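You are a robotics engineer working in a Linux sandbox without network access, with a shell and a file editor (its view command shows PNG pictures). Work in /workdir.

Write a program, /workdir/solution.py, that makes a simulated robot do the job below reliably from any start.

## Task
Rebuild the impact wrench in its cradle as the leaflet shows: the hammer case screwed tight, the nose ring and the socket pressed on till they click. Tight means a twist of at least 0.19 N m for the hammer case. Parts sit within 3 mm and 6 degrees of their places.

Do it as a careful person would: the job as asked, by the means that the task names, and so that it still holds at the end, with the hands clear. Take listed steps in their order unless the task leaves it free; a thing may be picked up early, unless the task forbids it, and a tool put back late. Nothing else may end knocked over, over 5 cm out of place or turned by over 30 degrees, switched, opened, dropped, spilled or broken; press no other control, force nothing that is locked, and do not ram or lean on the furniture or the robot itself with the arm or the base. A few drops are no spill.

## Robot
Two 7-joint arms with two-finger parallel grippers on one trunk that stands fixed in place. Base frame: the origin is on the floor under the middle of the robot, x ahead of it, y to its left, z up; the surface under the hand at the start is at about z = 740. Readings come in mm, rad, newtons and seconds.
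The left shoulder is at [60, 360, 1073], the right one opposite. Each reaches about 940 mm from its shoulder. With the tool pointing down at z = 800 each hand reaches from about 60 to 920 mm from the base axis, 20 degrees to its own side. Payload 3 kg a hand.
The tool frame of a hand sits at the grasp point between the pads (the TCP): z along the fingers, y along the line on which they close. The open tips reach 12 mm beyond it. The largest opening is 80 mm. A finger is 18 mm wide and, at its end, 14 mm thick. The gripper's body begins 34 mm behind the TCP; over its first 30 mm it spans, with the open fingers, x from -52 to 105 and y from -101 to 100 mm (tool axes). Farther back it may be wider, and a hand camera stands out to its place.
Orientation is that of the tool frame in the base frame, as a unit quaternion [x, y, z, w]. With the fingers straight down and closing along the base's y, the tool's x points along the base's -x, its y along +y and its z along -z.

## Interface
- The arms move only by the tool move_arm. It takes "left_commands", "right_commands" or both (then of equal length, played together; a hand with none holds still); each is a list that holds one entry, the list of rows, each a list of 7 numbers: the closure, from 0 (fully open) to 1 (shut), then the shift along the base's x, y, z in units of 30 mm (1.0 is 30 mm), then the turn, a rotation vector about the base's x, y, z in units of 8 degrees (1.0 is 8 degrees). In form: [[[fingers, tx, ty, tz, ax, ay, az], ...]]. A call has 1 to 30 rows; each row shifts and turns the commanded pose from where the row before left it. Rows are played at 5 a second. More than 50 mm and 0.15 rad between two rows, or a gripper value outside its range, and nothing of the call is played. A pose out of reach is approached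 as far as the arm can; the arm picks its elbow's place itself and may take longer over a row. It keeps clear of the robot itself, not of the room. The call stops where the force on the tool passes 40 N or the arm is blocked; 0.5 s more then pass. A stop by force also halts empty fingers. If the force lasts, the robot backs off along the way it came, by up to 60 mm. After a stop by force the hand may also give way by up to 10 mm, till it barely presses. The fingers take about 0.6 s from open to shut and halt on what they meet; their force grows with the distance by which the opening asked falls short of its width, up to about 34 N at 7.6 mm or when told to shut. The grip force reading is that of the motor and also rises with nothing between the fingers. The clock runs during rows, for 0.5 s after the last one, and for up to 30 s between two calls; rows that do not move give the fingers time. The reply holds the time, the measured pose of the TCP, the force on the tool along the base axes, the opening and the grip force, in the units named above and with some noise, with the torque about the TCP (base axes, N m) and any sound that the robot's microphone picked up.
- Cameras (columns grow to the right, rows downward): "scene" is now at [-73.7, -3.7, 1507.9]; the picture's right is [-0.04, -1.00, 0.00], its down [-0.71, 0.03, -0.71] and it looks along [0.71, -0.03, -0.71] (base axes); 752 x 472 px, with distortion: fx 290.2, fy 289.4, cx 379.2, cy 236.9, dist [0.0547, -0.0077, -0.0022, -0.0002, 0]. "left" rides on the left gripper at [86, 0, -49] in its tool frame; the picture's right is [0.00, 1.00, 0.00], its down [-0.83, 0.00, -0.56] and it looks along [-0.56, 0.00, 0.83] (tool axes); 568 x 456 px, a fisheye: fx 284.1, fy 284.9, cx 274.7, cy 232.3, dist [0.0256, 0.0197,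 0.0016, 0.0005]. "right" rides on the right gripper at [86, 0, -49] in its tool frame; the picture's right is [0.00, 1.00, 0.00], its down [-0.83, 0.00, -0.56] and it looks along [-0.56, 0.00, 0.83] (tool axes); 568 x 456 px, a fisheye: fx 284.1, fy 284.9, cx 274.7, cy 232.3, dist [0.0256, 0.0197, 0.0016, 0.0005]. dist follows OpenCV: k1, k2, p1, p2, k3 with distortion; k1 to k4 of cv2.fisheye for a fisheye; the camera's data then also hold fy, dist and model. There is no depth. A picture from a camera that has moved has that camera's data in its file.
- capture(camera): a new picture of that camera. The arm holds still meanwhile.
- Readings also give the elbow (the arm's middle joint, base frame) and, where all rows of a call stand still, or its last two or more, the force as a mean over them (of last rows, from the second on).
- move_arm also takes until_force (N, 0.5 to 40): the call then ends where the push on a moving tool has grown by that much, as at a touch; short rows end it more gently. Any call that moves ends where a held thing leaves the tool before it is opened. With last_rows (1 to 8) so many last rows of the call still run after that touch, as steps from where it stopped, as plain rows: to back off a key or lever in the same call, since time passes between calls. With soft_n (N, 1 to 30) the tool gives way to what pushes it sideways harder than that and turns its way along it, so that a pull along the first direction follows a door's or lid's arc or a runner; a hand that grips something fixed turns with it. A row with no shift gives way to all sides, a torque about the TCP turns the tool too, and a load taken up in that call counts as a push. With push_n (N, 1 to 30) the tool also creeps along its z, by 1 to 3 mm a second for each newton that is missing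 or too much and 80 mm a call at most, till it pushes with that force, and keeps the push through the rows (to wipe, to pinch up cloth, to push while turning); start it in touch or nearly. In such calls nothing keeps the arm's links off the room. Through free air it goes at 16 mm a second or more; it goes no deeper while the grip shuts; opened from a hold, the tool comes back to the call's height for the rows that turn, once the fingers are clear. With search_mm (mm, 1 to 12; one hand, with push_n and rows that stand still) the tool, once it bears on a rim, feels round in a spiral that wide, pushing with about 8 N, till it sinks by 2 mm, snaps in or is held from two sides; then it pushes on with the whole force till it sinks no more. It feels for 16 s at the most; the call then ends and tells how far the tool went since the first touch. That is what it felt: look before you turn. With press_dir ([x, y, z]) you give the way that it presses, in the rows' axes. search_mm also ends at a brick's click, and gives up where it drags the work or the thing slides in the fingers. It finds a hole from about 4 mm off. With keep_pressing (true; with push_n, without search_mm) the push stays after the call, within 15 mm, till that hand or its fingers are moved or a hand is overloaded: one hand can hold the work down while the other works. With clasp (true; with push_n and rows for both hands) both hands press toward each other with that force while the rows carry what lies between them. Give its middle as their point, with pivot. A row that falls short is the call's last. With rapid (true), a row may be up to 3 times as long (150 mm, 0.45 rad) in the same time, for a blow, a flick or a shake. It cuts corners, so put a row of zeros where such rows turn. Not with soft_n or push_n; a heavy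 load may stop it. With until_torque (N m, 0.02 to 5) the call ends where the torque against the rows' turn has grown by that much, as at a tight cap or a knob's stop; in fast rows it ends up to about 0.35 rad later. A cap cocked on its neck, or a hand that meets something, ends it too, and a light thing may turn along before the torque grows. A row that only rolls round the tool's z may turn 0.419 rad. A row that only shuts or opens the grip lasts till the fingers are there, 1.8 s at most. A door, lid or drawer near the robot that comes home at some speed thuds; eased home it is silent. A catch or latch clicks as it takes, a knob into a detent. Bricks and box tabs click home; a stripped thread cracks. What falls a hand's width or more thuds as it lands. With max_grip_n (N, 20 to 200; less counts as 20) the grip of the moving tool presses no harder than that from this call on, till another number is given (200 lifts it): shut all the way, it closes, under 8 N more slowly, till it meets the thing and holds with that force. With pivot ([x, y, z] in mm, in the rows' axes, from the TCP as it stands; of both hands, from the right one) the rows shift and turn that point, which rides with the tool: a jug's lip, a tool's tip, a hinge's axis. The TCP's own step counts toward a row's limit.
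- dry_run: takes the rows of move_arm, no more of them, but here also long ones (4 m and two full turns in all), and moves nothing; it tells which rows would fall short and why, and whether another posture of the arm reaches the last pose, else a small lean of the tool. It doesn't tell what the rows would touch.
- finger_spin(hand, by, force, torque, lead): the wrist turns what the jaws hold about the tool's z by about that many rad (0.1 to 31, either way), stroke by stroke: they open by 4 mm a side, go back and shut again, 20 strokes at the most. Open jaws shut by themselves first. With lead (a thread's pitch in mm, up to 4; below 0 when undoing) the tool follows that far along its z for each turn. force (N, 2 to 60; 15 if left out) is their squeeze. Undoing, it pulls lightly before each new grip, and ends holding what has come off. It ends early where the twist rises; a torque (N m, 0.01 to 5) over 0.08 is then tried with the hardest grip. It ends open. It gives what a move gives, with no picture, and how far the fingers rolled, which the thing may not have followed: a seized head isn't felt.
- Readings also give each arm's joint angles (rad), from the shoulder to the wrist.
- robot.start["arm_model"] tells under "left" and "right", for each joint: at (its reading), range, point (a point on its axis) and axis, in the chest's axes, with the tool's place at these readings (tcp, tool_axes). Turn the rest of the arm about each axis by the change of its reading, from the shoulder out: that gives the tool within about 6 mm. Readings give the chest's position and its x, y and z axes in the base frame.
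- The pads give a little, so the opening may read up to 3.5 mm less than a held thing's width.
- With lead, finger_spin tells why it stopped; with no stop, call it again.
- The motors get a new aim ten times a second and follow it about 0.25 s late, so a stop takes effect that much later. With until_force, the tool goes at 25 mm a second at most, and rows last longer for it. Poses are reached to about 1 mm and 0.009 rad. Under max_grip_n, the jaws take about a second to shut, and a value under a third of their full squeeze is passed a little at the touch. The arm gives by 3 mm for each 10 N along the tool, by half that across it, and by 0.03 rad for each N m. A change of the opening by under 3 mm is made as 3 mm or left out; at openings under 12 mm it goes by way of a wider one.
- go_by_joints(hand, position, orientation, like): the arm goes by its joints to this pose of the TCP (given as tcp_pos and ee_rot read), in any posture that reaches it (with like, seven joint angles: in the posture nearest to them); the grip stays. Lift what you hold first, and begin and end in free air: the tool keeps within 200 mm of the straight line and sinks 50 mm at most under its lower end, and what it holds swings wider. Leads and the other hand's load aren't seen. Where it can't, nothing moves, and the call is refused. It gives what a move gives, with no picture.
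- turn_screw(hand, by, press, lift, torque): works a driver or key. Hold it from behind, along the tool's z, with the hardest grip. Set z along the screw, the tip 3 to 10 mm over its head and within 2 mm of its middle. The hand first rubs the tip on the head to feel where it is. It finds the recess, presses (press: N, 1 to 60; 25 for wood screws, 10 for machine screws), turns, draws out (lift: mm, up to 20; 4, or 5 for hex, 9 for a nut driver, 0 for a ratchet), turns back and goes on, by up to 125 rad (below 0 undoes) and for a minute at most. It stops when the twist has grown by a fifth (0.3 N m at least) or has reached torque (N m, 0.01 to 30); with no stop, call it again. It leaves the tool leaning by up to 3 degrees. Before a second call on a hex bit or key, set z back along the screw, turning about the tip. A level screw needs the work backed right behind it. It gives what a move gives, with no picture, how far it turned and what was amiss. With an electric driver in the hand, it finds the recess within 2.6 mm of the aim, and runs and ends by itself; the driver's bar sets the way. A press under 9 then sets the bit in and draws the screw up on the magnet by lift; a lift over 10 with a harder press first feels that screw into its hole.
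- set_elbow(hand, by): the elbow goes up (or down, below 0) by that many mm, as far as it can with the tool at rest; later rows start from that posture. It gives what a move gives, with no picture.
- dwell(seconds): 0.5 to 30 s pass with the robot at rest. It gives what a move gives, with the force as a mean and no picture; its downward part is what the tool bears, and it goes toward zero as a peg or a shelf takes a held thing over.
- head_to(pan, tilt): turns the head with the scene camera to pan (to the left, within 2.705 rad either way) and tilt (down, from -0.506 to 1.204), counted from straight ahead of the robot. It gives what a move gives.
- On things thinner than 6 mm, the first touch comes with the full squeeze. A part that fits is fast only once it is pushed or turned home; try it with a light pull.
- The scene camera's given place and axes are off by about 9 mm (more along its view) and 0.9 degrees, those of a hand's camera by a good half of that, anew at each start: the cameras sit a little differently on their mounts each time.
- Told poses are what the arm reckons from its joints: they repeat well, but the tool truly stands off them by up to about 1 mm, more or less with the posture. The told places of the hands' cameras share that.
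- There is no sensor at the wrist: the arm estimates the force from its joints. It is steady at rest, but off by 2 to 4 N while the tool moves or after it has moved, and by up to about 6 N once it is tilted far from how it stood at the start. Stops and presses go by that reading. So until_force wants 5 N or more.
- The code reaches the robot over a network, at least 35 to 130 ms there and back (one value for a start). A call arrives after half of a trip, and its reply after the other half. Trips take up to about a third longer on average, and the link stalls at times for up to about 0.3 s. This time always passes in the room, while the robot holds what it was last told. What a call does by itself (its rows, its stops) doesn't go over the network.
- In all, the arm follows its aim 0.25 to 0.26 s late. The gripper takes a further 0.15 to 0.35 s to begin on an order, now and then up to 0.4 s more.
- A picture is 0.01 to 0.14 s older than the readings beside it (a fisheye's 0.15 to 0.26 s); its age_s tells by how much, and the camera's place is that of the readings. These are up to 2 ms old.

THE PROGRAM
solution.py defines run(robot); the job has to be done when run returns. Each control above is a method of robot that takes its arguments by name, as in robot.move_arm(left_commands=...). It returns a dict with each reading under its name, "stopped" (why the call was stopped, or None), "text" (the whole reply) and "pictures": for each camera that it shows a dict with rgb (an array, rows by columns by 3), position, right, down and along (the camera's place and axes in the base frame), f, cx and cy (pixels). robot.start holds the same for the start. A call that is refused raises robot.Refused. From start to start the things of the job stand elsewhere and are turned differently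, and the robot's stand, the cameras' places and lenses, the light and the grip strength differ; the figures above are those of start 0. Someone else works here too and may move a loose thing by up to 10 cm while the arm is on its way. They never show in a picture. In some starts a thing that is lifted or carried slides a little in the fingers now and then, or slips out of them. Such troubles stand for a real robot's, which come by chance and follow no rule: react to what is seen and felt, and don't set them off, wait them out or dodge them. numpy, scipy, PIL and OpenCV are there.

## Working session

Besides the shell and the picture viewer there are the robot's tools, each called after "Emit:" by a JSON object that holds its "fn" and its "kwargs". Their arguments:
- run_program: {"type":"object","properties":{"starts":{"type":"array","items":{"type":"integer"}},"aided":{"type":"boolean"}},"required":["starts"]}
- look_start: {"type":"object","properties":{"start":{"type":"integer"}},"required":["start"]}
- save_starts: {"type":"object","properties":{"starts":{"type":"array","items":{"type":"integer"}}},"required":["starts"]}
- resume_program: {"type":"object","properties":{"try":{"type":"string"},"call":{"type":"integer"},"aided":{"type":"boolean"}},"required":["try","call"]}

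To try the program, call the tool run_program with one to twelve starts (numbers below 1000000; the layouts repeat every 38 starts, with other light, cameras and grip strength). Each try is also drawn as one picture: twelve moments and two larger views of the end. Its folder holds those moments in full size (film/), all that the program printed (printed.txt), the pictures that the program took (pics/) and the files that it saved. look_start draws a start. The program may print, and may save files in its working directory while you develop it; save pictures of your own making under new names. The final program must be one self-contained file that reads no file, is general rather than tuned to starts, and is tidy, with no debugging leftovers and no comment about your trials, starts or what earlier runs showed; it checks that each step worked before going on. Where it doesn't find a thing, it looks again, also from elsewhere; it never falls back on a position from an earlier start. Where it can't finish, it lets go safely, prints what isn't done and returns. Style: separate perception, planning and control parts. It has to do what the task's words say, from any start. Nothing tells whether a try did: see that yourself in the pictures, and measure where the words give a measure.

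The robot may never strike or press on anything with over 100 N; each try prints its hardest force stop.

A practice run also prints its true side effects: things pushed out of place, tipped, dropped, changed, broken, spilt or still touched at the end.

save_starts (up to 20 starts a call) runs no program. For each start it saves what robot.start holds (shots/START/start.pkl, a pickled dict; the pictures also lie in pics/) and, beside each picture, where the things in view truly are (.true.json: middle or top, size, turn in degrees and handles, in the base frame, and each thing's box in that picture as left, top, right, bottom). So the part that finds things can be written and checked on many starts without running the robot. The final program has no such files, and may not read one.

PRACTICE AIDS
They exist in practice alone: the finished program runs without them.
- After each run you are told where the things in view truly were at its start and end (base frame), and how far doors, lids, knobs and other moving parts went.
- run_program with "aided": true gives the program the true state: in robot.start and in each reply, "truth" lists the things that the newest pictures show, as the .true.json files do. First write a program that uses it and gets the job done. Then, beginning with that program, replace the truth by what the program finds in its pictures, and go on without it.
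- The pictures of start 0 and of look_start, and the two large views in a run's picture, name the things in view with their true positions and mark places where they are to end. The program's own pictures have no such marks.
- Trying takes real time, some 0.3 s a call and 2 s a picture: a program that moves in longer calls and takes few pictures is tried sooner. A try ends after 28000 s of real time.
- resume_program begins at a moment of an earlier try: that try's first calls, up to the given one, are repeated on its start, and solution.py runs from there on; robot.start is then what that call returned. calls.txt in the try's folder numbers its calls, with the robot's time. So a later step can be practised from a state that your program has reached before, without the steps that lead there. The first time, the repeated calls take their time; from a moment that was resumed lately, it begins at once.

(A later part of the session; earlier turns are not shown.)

Emit:
{"fn": "run_program", "kwargs": {"starts": [12]}}

```text
start 12: the program ran to its end; ended at 132 s after 84 calls; force stops 0; side effects: none; picture: runs/010_start12/film.png
truly, at the start (base frame, mm): copper wound stator middle [797.0, 327.0, 756.0], turned 111.0 degrees; magnet rotor middle [590.0, 224.0, 781.0], turned -112.0 degrees; bearing plate middle [701.0, 60.0, 755.0], turned -137.0 degrees; planet carrier middle [598.0, 60.0, 758.0], turned 133.0 degrees; brass planet gear middle [788.0, 223.0, 758.0], turned -92.0 degrees; brass planet gear middle [796.0, 183.0, 758.0], turned -92.0 degrees; brass planet gear middle [785.0, 145.0, 758.0], turned -92.0 degrees; ring gear middle [841.0, 74.0, 753.0], turned -117.0 degrees; cam shaft middle [676.0, 113.0, 774.0], turned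 16.0 degrees; brass spring seat middle [630.0, -300.0, 761.0], turned -90.0 degrees; blue spring middle [729.0, -314.0, 760.0], turned -84.0 degrees; impact hammer middle [525.0, -435.0, 755.0], turned -172.0 degrees; winged anvil middle [556.0, -243.0, 761.0], turned 83.0 degrees; white thrust washer middle [697.0, -362.0, 758.0], turned -90.0 degrees; hammer case middle [893.0, -232.0, 769.0], turned 57.0 degrees; rubber nose ring middle [775.0, -410.0, 754.0], turned -90.0 degrees
truly, at the end (base frame, mm): copper wound stator middle [871.0, 334.0, 756.0], turned 111.0 degrees; magnet rotor middle [665.0, -100.0, 798.0], turned -106.0 degrees; bearing plate middle [664.0, -99.0, 809.0], turned -136.0 degrees; planet carrier middle [598.0, 60.0, 758.0], turned 133.0 degrees; brass planet gear middle [788.0, 223.0, 758.0], turned -92.0 degrees; brass planet gear middle [796.0, 183.0, 758.0], turned -92.0 degrees; brass planet gear middle [785.0, 145.0, 758.0], turned -92.0 degrees; ring gear middle [841.0, 74.0, 753.0], turned -117.0 degrees; cam shaft middle [676.0, 113.0, 774.0], turned 16.0 degrees; brass spring seat middle [630.0, -300.0, 761.0], turned -90.0 degrees; blue spring middle [729.0, -314.0, 760.0], turned -84.0 degrees; impact hammer middle [525.0, -435.0, 755.0], turned -172.0 degrees; winged anvil middle [556.0, -243.0, 761.0], turned 83.0 degrees; white thrust washer middle [697.0, -362.0, 758.0], turned -90.0 degrees; hammer case middle [893.0, -232.0, 769.0], turned 57.0 degrees; rubber nose ring middle [775.0, -410.0, 754.0], turned -90.0 degrees
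housing [665.02 -99.67 813.27] tilt 0.0@27 yaw -0.0 0.45865214434468093
stator [796.85 326.86 738.72] tilt 0.0@-11 yaw 0.0 0.041367642147445004
 width 0.0 30.4 [-0.1  0.6  1.5]
 own [0.09 0.04 0.08] [665.23 -99.33 839.07] tilt 0.1@17 yaw -0.0 0.07823925853007858
 housing side/own [0.55 0.75 1.3 ] 0.6014836941275074 [ 0.02 -0.03  0.3 ] 0.6188373080049111
 both [ 1.52 -0.42 -1.96] [666.66 -99.78 837.03] tilt 0.3@99 yaw -0.0 0.1510808230625893
 err [0.23 1.43 1.39] [1.  0.  1.2]
 in True [0.63 1.03 1.49] [ 0.4 -0.6  0.1] None
  []
rotor [589.04 224.14 747.52] tilt 0.1@154 yaw 0.0 0.5811972309987053
 width 7.6 39.1 [ 1.  -1.3  3.5]
 own [-0.47  1.37 -0.29] [664.53 -96.73 826.94] tilt 0.4@61 yaw -0.0 0.6250551580716526
 housing side/own [0.51 0.46 1.34] 0.6330473147399024 [ 0.17 -0.07  0.28] 0.5832872736745355
 both [-0.31  1.4  -0.92] [664.69 -96.69 826.3 ] tilt 0.8@20 yaw -0.0 0.5979186017339038
 err [0.17 1.42 1.3 ] [ 0.2  0.7 -0.7]
 in True [0.47 1.02 1.7 ] [ 0.6 -0.7  1.2] None
  []
plate [701.05  60.36 747.7 ] tilt 0.7@-41 yaw -0.0 0.5387847298967995
 width 46.9 38.9 [ 0.3 -0.5 -0.1]
 own [0.39 1.04 0.34] [664.6  -97.65 854.45] tilt 0.7@-43 yaw -0.2 0.5929614078629527
 housing side/own [0.43 0.7  1.43] 0.5995782232820047 [0.24 0.09 0.06] 0.6162321380560213
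 both [0.43 1.08 0.35] [664.65 -97.6  854.46] tilt 0.7@-58 yaw -0.2 0.5742805765847536
 err [-1.02  0.89  1.26] [1.4 0.  0.5]
 in True [-0.22  0.89  2.56] [ 1.5 -1.6  1.2] None
  []
```

```bash
cd /workdir && ls && ls runs dev src && wc -l src/*.py dev/*.py && cat src/00_head.py src/10_geometry.py src/20_models.py
```

```text
dev
pics
runs
shots
solution.py
src
start0
dev:
__pycache__
build.py
cam.py
env.py
m0_left.npy
m0_right.npy
prep.py
rig.py
s12.pkl
shp.py
t1.py
t10.py
t2.py
t3.py
t4.py
t5.py
t6.py
t7.py
t8.py
t9.py
tab.py
v1.py
xp.py

runs:
002_start1
004_start0
005_start0
006_start0
007_start0
008_start12
009_start1
010_start12

src:
00_head.py
10_geometry.py
20_models.py
30_view.py
35_calib.py
60_control.py
   10 src/00_head.py
  189 src/10_geometry.py
   70 src/20_models.py
  144 src/30_view.py
  137 src/35_calib.py
   86 src/60_control.py
   10 dev/build.py
   89 dev/cam.py
   22 dev/env.py
   17 dev/prep.py
   51 dev/rig.py
   25 dev/shp.py
   16 dev/t1.py
   18 dev/t10.py
   28 dev/t2.py
    9 dev/t3.py
   11 dev/t4.py
   23 dev/t5.py
   11 dev/t6.py
    7 dev/t7.py
   19 dev/t8.py
   28 dev/t9.py
   14 dev/tab.py
   10 dev/v1.py
   35 dev/xp.py
 1079 total
"""Rebuilds the impact wrench in its cradle, step by step as its leaflet shows."""

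from dataclasses import dataclass, field
from functools import cached_property, lru_cache
from itertools import product

import cv2
import numpy as np
from scipy.optimize import least_squares
from scipy.spatial.transform import Rotation
# ======================================================================
# Geometry
# ======================================================================

UP = np.array([0.0, 0.0, 1.0])


def unit(v):
    v = np.asarray(v, float)
    return v / (np.linalg.norm(v, axis=-1, keepdims=True) + 1e-12)


def turn(axis, degrees):
    """Rotation matrix about an axis."""
    return Rotation.from_rotvec(unit(axis) * np.radians(degrees)).as_matrix()


def swing(a, b):
    """The shortest rotation that takes direction a to direction b."""
    axis = np.cross(a, b)
    if np.linalg.norm(axis) < 1e-9:
        axis = np.cross(a, [0.3, 0.9, 0.1])
    return turn(axis, angle_between(a, b))


def angle_between(a, b):
    return float(np.degrees(np.arccos(np.clip(unit(a) @ unit(b), -1, 1))))


def heading(v):
    return float(np.degrees(np.arctan2(v[1], v[0])))


def level(degrees):
    """The level direction with this heading."""
    return np.array([np.cos(np.radians(degrees)), np.sin(np.radians(degrees)), 0.0])


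def wrap(degrees, period=360.0):
    return (degrees + period / 2) % period - period / 2


class Pose:
    """A rigid placement: rotation matrix R and position p (mm)."""

    def __init__(self, R=None, p=(0, 0, 0)):
        self.R = np.eye(3) if R is None else np.asarray(R, float)
        self.p = np.array(p, float)

    def __matmul__(self, other):
        return Pose(self.R @ other.R, self.R @ other.p + self.p)

    def __call__(self, points):
        return np.asarray(points, float) @ self.R.T + self.p

    def inv(self):
        return Pose(self.R.T, -self.R.T @ self.p)

    def local(self, points):
        return (np.asarray(points, float) - self.p) @ self.R

    def shifted(self, by):
        return Pose(self.R, self.p + by)

    def turned(self, R, about):
        return Pose(R @ self.R, R @ (self.p - about) + about)

    @property
    def axis(self):
        return self.R[:, 2]

    @property
    def tilt(self):
        return angle_between(self.axis, UP)

    @property
    def yaw(self):
        """The turn about the own axis, as it would be with the axis set upright."""
        return heading((swing(self.axis, UP) @ self.R)[:, 0])


class Shape:
    """A body made of tubes and boxes, with the edges that show in a picture.

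    tubes: (inner radius, outer radius, bottom, top[, x, y]); boxes: (middle, half sizes);
    rims: circles (radius, height[, x, y]); walls: (radius, from, radius, to[, x, y]), the
    outline of a round side; lines: further straight edges.
    """

    def __init__(self, tubes=(), boxes=(), rims=(), walls=(), lines=(), box_edges=True):
        def padded(rows, n):
            return np.array([list(r) + [0] * (n - len(r)) for r in rows], float).reshape(-1, n)

        self.tubes, self.rims, self.walls = padded(tubes, 6), padded(rims, 4), padded(walls, 6)
        self.boxes = np.array(boxes, float).reshape(-1, 2, 3)
        self.lines = [np.array(line, float) for line in lines]
        for middle, half in self.boxes if box_edges else ():
            for k, a, b in product(range(3), (-1, 1), (-1, 1)):
                ends = np.roll([[-1, a, b], [1, a, b]], k, axis=1)
                self.lines.append(middle + half * ends)
        self._edges = {}

    def edges(self, step):
        """Points and tangents along all fixed edges, about step mm apart."""
        if step not in self._edges:
            points, tangents = [np.zeros((0, 3))], [np.zeros((0, 3))]
            for r, z, x, y in self.rims:
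                n = max(8, int(2 * np.pi * r / step))
                a = (np.arange(n) + 0.5) * 2 * np.pi / n
                points.append(np.c_[x + r * np.cos(a), y + r * np.sin(a), np.full(n, z)])
                tangents.append(np.c_[-np.sin(a), np.cos(a), np.zeros(n)])
            for a, b in self.lines:
                n = max(1, int(np.linalg.norm(b - a) / step))
                points.append(a + (b - a) * ((np.arange(n) + 1) / (n + 1))[:, None])
                tangents.append(np.tile(unit(b - a), (n, 1)))
            self._edges[step] = np.vstack(points), np.vstack(tangents)
        return self._edges[step]

    def outline(self, eye, step):
        """The edge points and tangents that are seen from eye (in the shape's own frame)."""
        points, tangents = ([e] for e in self.edges(step))
        for r0, z0, r1, z1, x, y in self.walls:
            away = np.hypot(eye[0] - x, eye[1] - y)
            cosine = (r0 + (r1 - r0) * (eye[2] - z0) / (z1 - z0)) / max(away, 1e-6)
            if abs(cosine) > 0.9:
                continue
            n = max(1, int((z1 - z0) / step))
            for side in (-1, 1):
                a = np.arctan2(eye[1] - y, eye[0] - x) + side * np.arccos(cosine)
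                low = np.array([x + r0 * np.cos(a), y + r0 * np.sin(a), z0])
                high = np.array([x + r1 * np.cos(a), y + r1 * np.sin(a), z1])
                points.append(low + (high - low) * ((np.arange(n) + 0.5) / n)[:, None])
                tangents.append(np.tile(unit(high - low), (n, 1)))
        points, tangents = np.vstack(points), np.vstack(tangents)
        seen = ~self.hides(points, eye, -0.35)
        return points[seen], tangents[seen]

    def hides(self, points, eye, grow=0.0):
        """For each point: does the shape, grown by some mm, lie between it and the eye?"""
        ray = eye - points + 1e-7
        hidden = np.zeros(len(points), bool)
        if len(self.tubes):
            r_in, r_out, z0, z1, x, y = self.tubes.T[:, :, None]
            ta, tb = (z0 - grow - points[:, 2]) / ray[:, 2], (z1 + grow - points[:, 2]) / ray[:, 2]
            px, py = points[:, 0] - x, points[:, 1] - y
            a = ray[:, 0] ** 2 + ray[:, 1] ** 2
            nearest = -(px * ray[:, 0] + py * ray[:, 1]) / a
            miss = px * px + py * py - nearest * nearest * a
            outer = np.sqrt(np.maximum((r_out + grow) ** 2 - miss, 0) / a)
            inner = np.sqrt(np.maximum(np.where(r_in > 0, (r_in - grow) ** 2, 0) - miss, 0) / a)
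            first = np.maximum(np.maximum(np.minimum(ta, tb), nearest - outer), 0)
            last = np.minimum(np.minimum(np.maximum(ta, tb), nearest + outer), 1)
            in_wall = (first < nearest - inner) | (last > nearest + inner)
            hidden |= ((last > first) & in_wall).any(0)
        if len(self.boxes):
            middle, half = self.boxes[:, :1], self.boxes[:, 1:] + grow
            ta, tb = (middle - half - points) / ray, (middle + half - points) / ray
            first = np.maximum(np.minimum(ta, tb).max(-1), 0)
            hidden |= (np.minimum(np.maximum(ta, tb).min(-1), 1) > first).any(0)
        return hidden

    def distance(self, points):
        """How far each point is outside the shape (below 0: inside)."""
        best = np.full(len(points), np.inf)
        if len(self.tubes):
            r_in, r_out, z0, z1, x, y = self.tubes.T[:, :, None]
            r = np.hypot(points[:, 0] - x, points[:, 1] - y)
            a = np.maximum(r - r_out, np.where(r_in > 0, r_in - r, -np.inf))
            b = np.maximum(points[:, 2] - z1, z0 - points[:, 2])
            outside = np.hypot(np.maximum(a, 0), np.maximum(b, 0))
            best = (outside + np.minimum(np.maximum(a, b), 0)).min(0)
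        if len(self.boxes):
            q = np.abs(points - self.boxes[:, :1]) - self.boxes[:, 1:]
            outside = np.linalg.norm(np.maximum(q, 0), axis=-1)
            best = np.minimum(best, (outside + np.minimum(q.max(-1), 0)).min(0))
        return best

    @cached_property
    def skin(self):
        """Points on the outside of the shape."""
        points = [np.zeros((0, 3))]
        for _, r, z0, z1, x, y in self.tubes:
            a = np.linspace(0, 2 * np.pi, max(6, int(2 * np.pi * r / 4)), endpoint=False)
            for z in np.linspace(z0, z1, 2 + int((z1 - z0) / 6)):
                points.append(np.c_[x + r * np.cos(a), y + r * np.sin(a), np.full(len(a), z)])
        for middle, half in self.boxes:
            grid = np.array(list(product(*(np.linspace(-1, 1, 2 + min(int(h / 3), 12)) for h in half))))
            points.append(middle + half * grid[np.abs(grid).max(1) == 1])
        return np.vstack(points)
# ======================================================================
# Models: the gripper and the parts (mm; a part's z runs up its axis from its underside)
# ======================================================================

NOMINAL_MOUNT = Pose(np.array([[0, 1, 0], unit([-0.8265, 0, -0.563]), unit([-0.563, 0, 0.8265])]).T, (86, 0, -49))


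@lru_cache(maxsize=256)
def fingers(opening):
    """The two fingers in the tool's frame."""
    boxes = []
    for side in (-1, 1):
        boxes += [((0, side * (opening / 2 + 6), 3), (9, 6.5, 9.5)),
                  ((0, side * (opening / 2 + 14), -10), (10, 8, 5)),
                  ((0, side * (opening / 2 + 17), -25), (10.5, 10, 10))]
    return Shape(boxes=boxes, box_edges=False)


BOARD_THICKNESS = 9.0
PINS = [12.1 * level(a)[:2] for a in (0, 120, 240)]


def dog_edges(side):
    """The edges of one of the hammer's two wedge-shaped dogs."""
    corners = [side * np.array(c) for c in ((14, -3.6), (22.2, -6.6), (23, 0), (22.2, 6.6), (14, 3.6))]
    top = [((*a, 29), (*b, 29)) for a, b in zip(corners, corners[1:] + corners[:1])]
    return top + [((*c, 22), (*c, 29)) for c in corners if c[1]]


SHAPES = {
    "stator": Shape(tubes=[(19.4, 22.9, 0, 32), (13.2, 19.5, 2, 29)],
                    rims=[(22.8, 0.3), (22.8, 31.7), (19.4, 31.9)], walls=[(22.85, 0, 22.85, 32)]),
    "rotor": Shape(tubes=[(0, 3.5, 0, 8.5), (0, 12.4, 8.5, 35), (0, 4.9, 35, 64)],
                   rims=[(12.2, 8.7), (12.45, 31), (12.4, 35), (5.2, 35), (4.75, 63.8), (3.4, 0)],
                   walls=[(12.3, 8.5, 12.4, 35), (4.95, 35, 4.8, 64), (3.5, 0, 3.5, 8)]),
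    "plate": Shape(tubes=[(5.4, 24.2, 0, 11.4), (5.4, 23.7, 11, 12)],
                   rims=[(24.2, 0), (23.7, 11.9), (9.45, 12), (5.4, 11.9)], walls=[(24.2, 0, 24.2, 11)]),
    "carrier": Shape(tubes=[(5.6, 19, 0, 4)] + [(0, 1.95, 4, 18.5, *p) for p in PINS],
                     rims=[(18.95, 0.3), (19, 3.9), (5.6, 4), (5.5, 0.3)] + [(1.7, 18.3, *p) for p in PINS],
                     walls=[(1.95, 4, 1.95, 18, *p) for p in PINS]),
    "planet": Shape(tubes=[(2.35, 6.8, 0, 9)], rims=[(6.9, 0), (6.75, 9), (2.35, 9)], walls=[(7.15, 0, 7.15, 9)]),
    "ring gear": Shape(tubes=[(19.9, 24.3, 0, 14)], rims=[(24.25, 0.2), (24.3, 13.8), (19.9, 13.9), (20, 0.3)],
                       walls=[(24.25, 0, 24.25, 14)]),
    "cam shaft": Shape(tubes=[(0, 18.5, 0, 5.5), (0, 5.9, 5, 42), (0, 2.9, 42, 49), (0, 2.4, 49, 50)],
                       rims=[(18.5, 0), (18.5, 5.5), (5.85, 5.5), (5.75, 41.9), (2.4, 49.6)]
                       + [(2.4, 5.5, *p) for p in PINS], walls=[(5.9, 5.5, 5.9, 42), (2.9, 42, 2.9, 49)]),
    "seat": Shape(tubes=[(6.5, 15.9, 0, 3), (6.5, 8.7, 3, 8)],
                  rims=[(15.8, 0.3), (15.85, 2.9), (8.8, 3.3), (8.5, 7.7), (6.5, 7.8)], walls=[(8.7, 3, 8.7, 8)]),
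    "spring": Shape(tubes=[(10.1, 13.6, 1, 21)], rims=[(13.5, 1.2), (13.5, 20.8), (10.1, 20.9), (10, 1.5)],
                    walls=[(13.9, 2, 13.9, 20)]),
    "hammer": Shape(tubes=[(6.5, 23.3, 0, 22)], boxes=[((s * 18.3, 0, 25.5), (4.2, 4.5, 3.5)) for s in (-1, 1)],
                    rims=[(23.2, 0.3), (23.3, 22), (6.55, 22)], walls=[(23.25, 0, 23.25, 22)],
                    lines=dog_edges(1) + dog_edges(-1), box_edges=False),
    "anvil": Shape(tubes=[(0, 10.4, 0, 7), (0, 8.8, 7, 30.3)],
                   boxes=[((0, s * 15.4, 3.5), (3.5, 5.5, 3.5)) for s in (-1, 1)] + [((0, 0, 36.6), (6.2, 6.2, 6.3))],
                   rims=[(10.35, 0.3), (10.35, 7), (8.6, 30.3)], walls=[(8.9, 7, 8.9, 30), (10.35, 0, 10.35, 7)]),
    "washer": Shape(tubes=[(9.6, 14.9, 0.3, 3)], rims=[(14.8, 0.6), (14.85, 3), (9.6, 2.8)]),
    "case": Shape(tubes=[(28.1, 29.7, 0, 10), (25.2, 29.5, 10, 45), (25.2, 28.4, 45, 76), (10, 23.4, 76, 84), (10, 17.1, 84, 93.4)],
                  rims=[(29.5, 0), (28.1, 0), (28.3, 76), (23.4, 84), (17.1, 84.2), (17.1, 93.2), (10, 93.4)],
                  walls=[(29.95, 1, 29.9, 20), (29.75, 20, 29.4, 45), (29.4, 45, 28.5, 75), (17.1, 84, 17.1, 93)]),
    "nose ring": Shape(tubes=[(17, 24.6, 1, 9.5), (18, 23, 0, 11)], rims=[(24.6, 1.2), (24.6, 9.3), (17, 9.5), (16.9, 1.2)],
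                       walls=[(24.85, 1, 24.85, 10)]),
    "socket": Shape(tubes=[(7, 13.4, 0, 15), (10, 13.4, 15, 38)], rims=[(13.25, 0.2), (13.25, 37.8)],
                    walls=[(13.45, 0, 13.45, 38)]),
}

HOUSING = Shape(tubes=[(25.4, 27.5, -9, 0), (23.7, 30.6, -56, -9), (31.2, 40.1, -66, -42)],
                boxes=[((43.5, 0, -2), (10.5, 17, 43))],
                rims=[(25.5, 0.2), (27.5, -0.5), (27.6, -8.5), (30.4, -9), (40.1, -42)],
                walls=[(27.6, -8, 27.6, -1), (30.8, -42, 30.8, -9)], box_edges=False)
```

```bash
cd /workdir && cat src/30_view.py src/35_calib.py src/60_control.py
```

```text
# ======================================================================
# Perception: pictures and edge fitting
# ======================================================================

class View:
    """One picture of a hand's fisheye camera, with where the camera and the tool stood."""

    def __init__(self, picture, opening, mount):
        self.rgb = picture["rgb"]
        self.focal = np.array([picture["f"], picture["fy"]])
        self.centre = np.array([picture["cx"], picture["cy"]])
        self.dist = np.array(picture["dist"], float)
        axes = np.array([picture["right"], picture["down"], picture["along"]]).T
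        told = Pose(Rotation.from_matrix(axes).as_matrix(), picture["position"])
        self.tool = told @ NOMINAL_MOUNT.inv()
        self.opening = opening
        self.remount(mount)

    def remount(self, mount):
        self.camera = self.tool @ mount
        self.eye = self.camera.p

    def _stretch(self, angle):
        a2, k = angle * angle, self.dist
        return 1 + a2 * (k[0] + a2 * (k[1] + a2 * (k[2] + a2 * k[3])))

    def project(self, points):
        q = self.camera.local(points)
        r = np.hypot(q[..., 0], q[..., 1]) + 1e-9
        angle = np.arctan2(r, q[..., 2])
        return q[..., :2] * (angle * self._stretch(angle) / r)[..., None] * self.focal + self.centre

    def rays(self, pixels):
        """Unit directions in the camera's own axes."""
        m = (np.asarray(pixels, float) - self.centre) / self.focal
        r = np.linalg.norm(m, axis=-1) + 1e-12
        angle = r
        for _ in range(8):
            angle = r / self._stretch(angle)
        return np.concatenate([m * (np.sin(angle) / r)[..., None], np.cos(angle)[..., None]], -1)

    def framed(self, pixels, margin=6):
        """Which pixels lie in the picture, clear of its dark corners and of the gripper's body?"""
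        height, width = self.rgb.shape[:2]
        u, v = pixels[..., 0], pixels[..., 1]
        body = height - 45 - 35 * ((u - self.centre[0]) / (width / 2)) ** 2
        return ((u > margin) & (u < width - margin) & (v > margin) & (v < body)
                & (np.linalg.norm(pixels - self.centre, axis=-1) < 305))

    def shows(self, points):
        """Which points are in the picture and not behind the fingers?"""
        covered = fingers(self.opening).hides(self.tool.local(points), self.tool.local(self.eye), 1.0)
        return self.framed(self.project(points)) & ~covered

    @cached_property
    def smooth(self):
        return cv2.GaussianBlur(self.rgb.astype(np.float32), (0, 0), 0.6)

    def edge_offsets(self, pixels, normals, reach):
        """Along each normal, the way (pixels) to the likeliest edge and how clear it is (0 to 1)."""
        steps = np.arange(-np.ceil(reach) - 1, np.ceil(reach) + 1.1, 0.5)
        across = pixels[:, None] + steps[:, None] * normals[:, None]
        along = (normals[:, ::-1] * [1, -1])[:, None]
        profile = sum(sample(self.smooth, across + k * along, cv2.INTER_CUBIC) for k in (-1.3, 0, 1.3)) / 3
        slope = np.linalg.norm(profile[:, 2:] - profile[:, :-2], axis=-1) / np.sqrt(3)
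        left, mid, right = slope[:, :-2], slope[:, 1:-1], slope[:, 2:]
        contrast = mid / (profile[:, 2:-2].mean(-1) + 25)
        clear = contrast ** 2 / (contrast ** 2 + 0.06 ** 2)
        rank = ((mid >= left) & (mid > right)) * clear * contrast ** 0.3 * np.exp(-(steps[2:-2] / reach) ** 2)
        at = np.arange(len(pixels)), rank.argmax(1)
        bend = np.minimum(left[at] + right[at] - 2 * mid[at], -1e-6)
        shift = np.clip((left[at] - right[at]) / (2 * bend), -0.5, 0.5)
        return steps[2:-2][at[1]] + 0.5 * shift, clear[at] * (rank[at] > 0)


def sample(image, pixels, how=cv2.INTER_LINEAR):
    """The image's values at a 2-D array of pixel places."""
    pixels = np.asarray(pixels, np.float32)
    return cv2.remap(image, pixels[..., 0], pixels[..., 1], how, borderMode=cv2.BORDER_REPLICATE)


def visible_edges(view, shape, pose, step, screens=()):
    """Points, pixels and picture normals of the shape's edges that the view shows.

    screens are (shape, pose) pairs that may stand in the way.
    """
    points, tangents = shape.outline(pose.local(view.eye), step)
    points, tangents = pose(points), tangents @ pose.R.T
    keep = view.shows(points) & (np.abs(np.sum(tangents * unit(points - view.eye), 1)) < 0.96)
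    for other, place in screens:
        keep &= ~other.hides(place.local(points), place.local(view.eye), 0.5)
    points, tangents = points[keep], tangents[keep]
    pixels = view.project(points)
    along = unit(view.project(points + 0.1 * tangents) - pixels)
    return points, pixels, along[:, ::-1] * [1, -1]


def pixel_rates(view, points, pixels, normals):
    """How far each edge moves along its normal (pixels) for 1 mm along the base's axes."""
    moved = view.project(points + 0.1 * np.eye(3)[:, None])
    return np.sum((moved - pixels) * normals, -1).T / 0.1


@dataclass
class Fit:
    """A pose found in pictures; score is the share of the shape's edges that were seen there."""
    pose: Pose
    score: float
    count: int = 0


def fit_pose(views, shape, start, shift=(9, 9, 9), twist=(30, 30, 30), axes=np.eye(3), screens=(),
             reaches=(5, 4, 3, 2, 1.5, 1.5), step=1.5, expected=None):
    """Moves the shape from start until its edges lie on the pictures' edges.

    shift (mm) and twist (degrees) tell how far, along axes, it may be from the expected pose.
    """
    expected = expected or start
    middle = shape.skin.mean(0)
    frame = np.kron(np.eye(2), axes.T)
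    prior = frame.T @ np.diag(1 / np.r_[shift, np.radians(twist)] ** 2) @ frame
    pose, score, count = start, 0.0, 0
    for reach in reaches:
        about, rows, gaps, clear = pose(middle), [], [], []
        for view in views:
            points, pixels, normals = visible_edges(view, shape, pose, step, screens)
            if len(points):
                gap, strength = view.edge_offsets(pixels, normals, reach)
                rates = pixel_rates(view, points, pixels, normals)
                rows.append(np.c_[rates, np.cross(points - about, rates)])
                gaps.append(gap)
                clear.append(strength)
        if not rows:
            return Fit(pose, 0.0)
        rows, gaps, clear = np.vstack(rows), np.concatenate(gaps), np.concatenate(clear)
        off = np.r_[about - expected(middle), Rotation.from_matrix(pose.R @ expected.R.T).as_rotvec()]
        move = np.zeros(6)
        for width in (0.6 * reach, 0.4 * reach, 0.3 * reach):
            weight = clear / (1 + ((gaps - rows @ move) / width) ** 2) ** 2
            weighted = rows.T * weight
            move = np.linalg.solve(weighted @ rows + prior, weighted @ gaps - prior @ off)
        pose = pose.turned(Rotation.from_rotvec(move[3:]).as_matrix(), about).shifted(move[:3])
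        score, count = float(np.mean(clear * np.exp(-((gaps - rows @ move) / 0.9) ** 2))), len(gaps)
    return Fit(pose, score, count)
# ======================================================================
# Perception: how the camera sits on the hand
# ======================================================================

def top_view(view, box, height):
    """The picture laid flat on a level plane (1 pixel a mm) and where that is trustworthy."""
    x, y = np.meshgrid(np.arange(box[0], box[1]), np.arange(box[2], box[3]), indexing="ij")
    points = np.dstack([x, y, np.full(x.shape, height)]).astype(float)
    pixels = view.project(points)
    slant = np.sum((points - view.eye) ** 2, -1) / abs(view.eye[2] - height)
    good = view.framed(pixels) & (pixels[..., 1] < view.centre[1] + 65) & (slant < 480)
    return sample(view.smooth, pixels), good


def match_bench(views, box, height, span, half=13):
    """Marks on the bench that two views share: rows of (view, view, ray, ray)."""
    flats, matches = [], []
    for view in views:
        flat, good = top_view(view, box, height)
        grey = np.log(flat.mean(-1) + 8)
        grey = cv2.GaussianBlur(grey, (0, 0), 1) - cv2.GaussianBlur(grey, (0, 0), 5)
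        good = cv2.erode(good.astype(np.uint8), np.ones((2 * half + 9,) * 2, np.uint8))
        good[:half + span], good[-half - span:], good[:, :half + span], good[:, -half - span:] = 0, 0, 0, 0
        flats.append((grey, good))
    for i, (grey, good) in enumerate(flats):
        corners = cv2.goodFeaturesToTrack(np.clip(grey, -0.12, 0.12), 120, 0.02, 12, mask=good, blockSize=13)
        for c, r in [] if corners is None else corners[:, 0].astype(int):
            patch, wide = grey[r - half:r + half + 1, c - half:c + half + 1], half + span
            for j, (other, other_good) in enumerate(flats):
                if j == i or not other_good[r, c]:
                    continue
                around = other[r - wide:r + wide + 1, c - wide:c + wide + 1]
                peak = sharp_peak(cv2.matchTemplate(around, patch, cv2.TM_CCOEFF_NORMED))
                if peak is not None:
                    here = np.array([box[0] + r, box[2] + c, height], float)
                    there = here + [*(peak - span), 0]
                    rays = unit(views[i].camera.local(here)), unit(views[j].camera.local(there))
                    matches.append((i, j, *rays[0], *rays[1]))
    return np.array(matches).reshape(-1, 8)


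def sharp_peak(likeness):
    """The place of a high and pointed peak, finer than a pixel, or None."""
    a, b = np.unravel_index(likeness.argmax(), likeness.shape)
    if likeness[a, b] < 0.8 or min(a, b) == 0 or max(a, b) == len(likeness) - 1:
        return None
    n = likeness[a - 1:a + 2, b - 1:b + 2].astype(float)
    mixed = (n[2, 2] + n[0, 0] - n[0, 2] - n[2, 0]) / 4
    bend = -np.array([[n[0, 1] + n[2, 1] - 2 * n[1, 1], mixed], [mixed, n[1, 0] + n[1, 2] - 2 * n[1, 1]]])
    if np.linalg.eigvalsh(bend)[0] < 0.015:
        return None
    fine = np.linalg.solve(bend, [(n[2, 1] - n[0, 1]) / 2, (n[1, 2] - n[1, 0]) / 2])
    return np.array([a, b]) + fine if np.abs(fine).max() <= 1 else None


def adjust_bundle(views, matches, mount, slack):
    """The mount, within slack (mm) of the given one, and the small errors of the told tool poses
    that make matching rays meet. Returns the mount, the cameras' poses and the marks' heights."""
    first, second = matches[:, 0].astype(int), matches[:, 1].astype(int)
    tools = np.array([v.tool.R for v in views]), np.array([v.tool.p for v in views])
    scale = np.r_[slack, [0.01] * 3, np.tile([0.3] * 3 + [0.0008] * 3, len(views))]

    def place(x):
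        x = (x * scale).reshape(-1, 6)
        new = Pose(Rotation.from_rotvec(x[0, 3:]).as_matrix() @ mount.R, mount.p + x[0, :3])
        R = Rotation.from_rotvec(x[1:, 3:]).as_matrix() @ tools[0] @ new.R
        p = tools[1] + tools[0] @ new.p + x[1:, :3]
        a = np.einsum("nij,nj->ni", R[first], matches[:, 2:5])
        b = np.einsum("nij,nj->ni", R[second], matches[:, 5:8])
        base, normal = p[second] - p[first], np.cross(a, b)
        far = np.sum(np.cross(base, b) * normal, 1) / np.sum(normal ** 2, 1)
        return new, R, p, np.sum(base * unit(normal), 1), p[first, 2] + a[:, 2] * far

    def errors(x):
        gap = place(x)[3] / 0.3
        return np.r_[gap / (1 + gap ** 2) ** 0.25, x]

    new, R, p, gap, heights = place(least_squares(errors, np.zeros(len(scale))).x)
    return new, [Pose(*pair) for pair in zip(R, p)], heights[np.abs(gap) < 0.5]


def pad_edges(opening):
    """Points and tangents on three edges of each finger pad, in the tool's frame."""
    rows = []
    for side in (-1, 1):
        rows += [(8.75, side * (opening / 2 + y), 9.7, 0, 1, 0) for y in np.arange(2.5, 8.6)]
        rows += [(-8.75, side * (opening / 2 + y), -5.4, 0, 1, 0) for y in np.arange(2.5, 6.6)]
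        rows += [(8.75, side * (opening / 2 + 9.3), z, 0, 0, 1) for z in np.arange(-3.5, 8.6, 1.5)]
    return np.array(rows)[:, :3], np.array(rows)[:, 3:]


def seat_on_fingers(views, mount):
    """Shifts the mount until the fingers are where the pictures show them; also gives the score."""
    def measure(trial, reach):
        rows, gaps, clear = [], [], []
        for view in views:
            view.remount(trial)
            points, tangents = pad_edges(view.opening)
            points, pixels = view.tool(points), view.project(view.tool(points))
            normals = unit(view.project(points + 0.1 * tangents @ view.tool.R.T) - pixels)[:, ::-1] * [1, -1]
            gap, strength = view.edge_offsets(pixels, normals, reach)
            rows.append(-pixel_rates(view, points, pixels, normals) @ view.tool.R)
            gaps.append(gap)
            clear.append(strength)
        return np.vstack(rows), np.concatenate(gaps), np.concatenate(clear)

    def score(trial, reach):
        _, gaps, clear = measure(trial, reach)
        return float(np.mean(clear * np.exp(-(gaps / (0.6 * reach)) ** 2)))

    mount = max((mount.shifted((0, 0, dz)) for dz in np.arange(-16, 16.1)), key=lambda m: score(m, 4))
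    for reach in (6, 4, 3, 2, 2):
        rows, gaps, clear = measure(mount, reach)
        weighted = rows.T * clear / (1 + (gaps / (0.5 * reach)) ** 2) ** 2
        mount = mount.shifted(np.linalg.solve(weighted @ rows + np.eye(3), weighted @ gaps))
    return mount, score(mount, 1.5)


def calibrate(views, box, height):
    """Finds the camera's mount and the bench's height, and corrects the views. None if unsure."""
    matches = match_bench(views, box, height, 18)
    if len(matches) < 60:
        return None
    mount, _, _ = adjust_bundle(views, matches, NOMINAL_MOUNT, (6, 6, 0.1))
    mount, _ = seat_on_fingers(views, mount)
    matches = match_bench(views, box, height, 7)
    if len(matches) < 60:
        return None
    mount, _, _ = adjust_bundle(views, matches, mount, (0.5, 0.5, 0.1))
    mount, score = seat_on_fingers(views, mount)
    _, cameras, heights = adjust_bundle(views, matches, mount, (0.01, 0.01, 0.01))
    for view, camera in zip(views, cameras):
        view.tool = camera @ mount.inv()
        view.remount(mount)
    levels = np.arange(height - 6, height + 6, 0.1)[:, None]
    votes = sum(np.exp(-((heights - levels - up) / 0.4) ** 2).sum(1) for up in (0, BOARD_THICKNESS))
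    return (mount, float(levels[votes.argmax(), 0])) if score > 0.45 else None
# ======================================================================
# Control
# ======================================================================

def tool_axes(yaw=0.0, lean=0.0):
    """The tool pointing down, then leaning its tip away from the camera's side, then turned."""
    return turn(UP, yaw) @ turn((0, 1, 0), -lean) @ np.diag([-1.0, 1.0, -1.0])


class Arm:
    """One arm with its gripper and camera."""

    def __init__(self, robot, side, readings):
        self.robot, self.side, self.readings = robot, side, readings
        self.mount = NOMINAL_MOUNT
        self.bias = np.zeros(3)
        self.closure = 0.0
        self.aim = self.pose

    def read(self, name):
        return self.readings[f"{self.side}_{name}"]

    @property
    def pose(self):
        return Pose(Rotation.from_quat(self.read("ee_rot")).as_matrix(), self.read("tcp_pos") + self.bias)

    @property
    def opening(self):
        return float(self.read("gripper_width"))

    @property
    def force(self):
        return np.array(self.read("contact_force"))

    def rows(self, path, pace=45.0, still=0):
        """The rows that lead from the present aim through these poses, pace mm a row at most."""
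        rows, start = [], self.aim
        for goal in path:
            shift, spin = goal.p - start.p, Rotation.from_matrix(goal.R @ start.R.T).as_rotvec()
            n = int(np.ceil(max(np.linalg.norm(shift) / pace, np.linalg.norm(spin) / min(0.14, pace / 100), 1e-6)))
            rows += [[self.closure, *(shift / 30 / n), *(spin / np.radians(8) / n)]] * n
            start = goal
        return [[float(x) for x in row] for row in rows + [[self.closure, 0, 0, 0, 0, 0, 0]] * still]

    def note(self, reply, aim=None):
        """Takes in a reply; the aim stays as asked only if the tool got there."""
        self.readings.update({k: v for k, v in reply.items() if k != "pictures"})
        pose = self.pose
        arrived = (aim is not None and not reply["stopped"] and np.linalg.norm(aim.p - pose.p) < 6
                   and Rotation.from_matrix(aim.R @ pose.R.T).magnitude() < 0.04)
        self.aim = aim if arrived else pose
        return arrived

    def move(self, *path, pace=45.0, still=0, **options):
        """Goes through the poses. True if the tool arrived without a stop."""
        rows = self.rows(path, pace, still)
        for first in range(0, len(rows), 30):
            reply = self.robot.move_arm(**{f"{self.side}_commands": [rows[first:first + 30]]}, **options)
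            if reply["stopped"]:
                break
        return self.note(reply, path[-1] if path else self.aim)

    def open_to(self, width, still=4, **options):
        self.closure = float(np.clip(1 - width / 80, 0, 1))
        return self.move(still=still, **options)

    def look(self):
        view = View(self.robot.capture(camera=self.side)["pictures"][self.side], self.opening, self.mount)
        change = view.tool.p - self.pose.p
        if np.linalg.norm(self.bias + change) < 2.5:
            self.bias = self.bias + 0.5 * change
            self.aim = self.aim.shifted(0.5 * change)
        return view


def move_both(arms, goals, still=0):
    """Moves the two arms at once."""
    rows = [arm.rows([goal]) for arm, goal in zip(arms, goals)]
    count = max(map(len, rows)) + still
    rows = [arm.rows([goal], still=count - len(own)) for arm, goal, own in zip(arms, goals, rows)]
    for first in range(0, count, 30):
        reply = arms[0].robot.move_arm(**{f"{arm.side}_commands": [own[first:first + 30]]
                                          for arm, own in zip(arms, rows)})
        if reply["stopped"]:
            break
    return all([arm.note(reply, goal) for arm, goal in zip(arms, goals)])
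```

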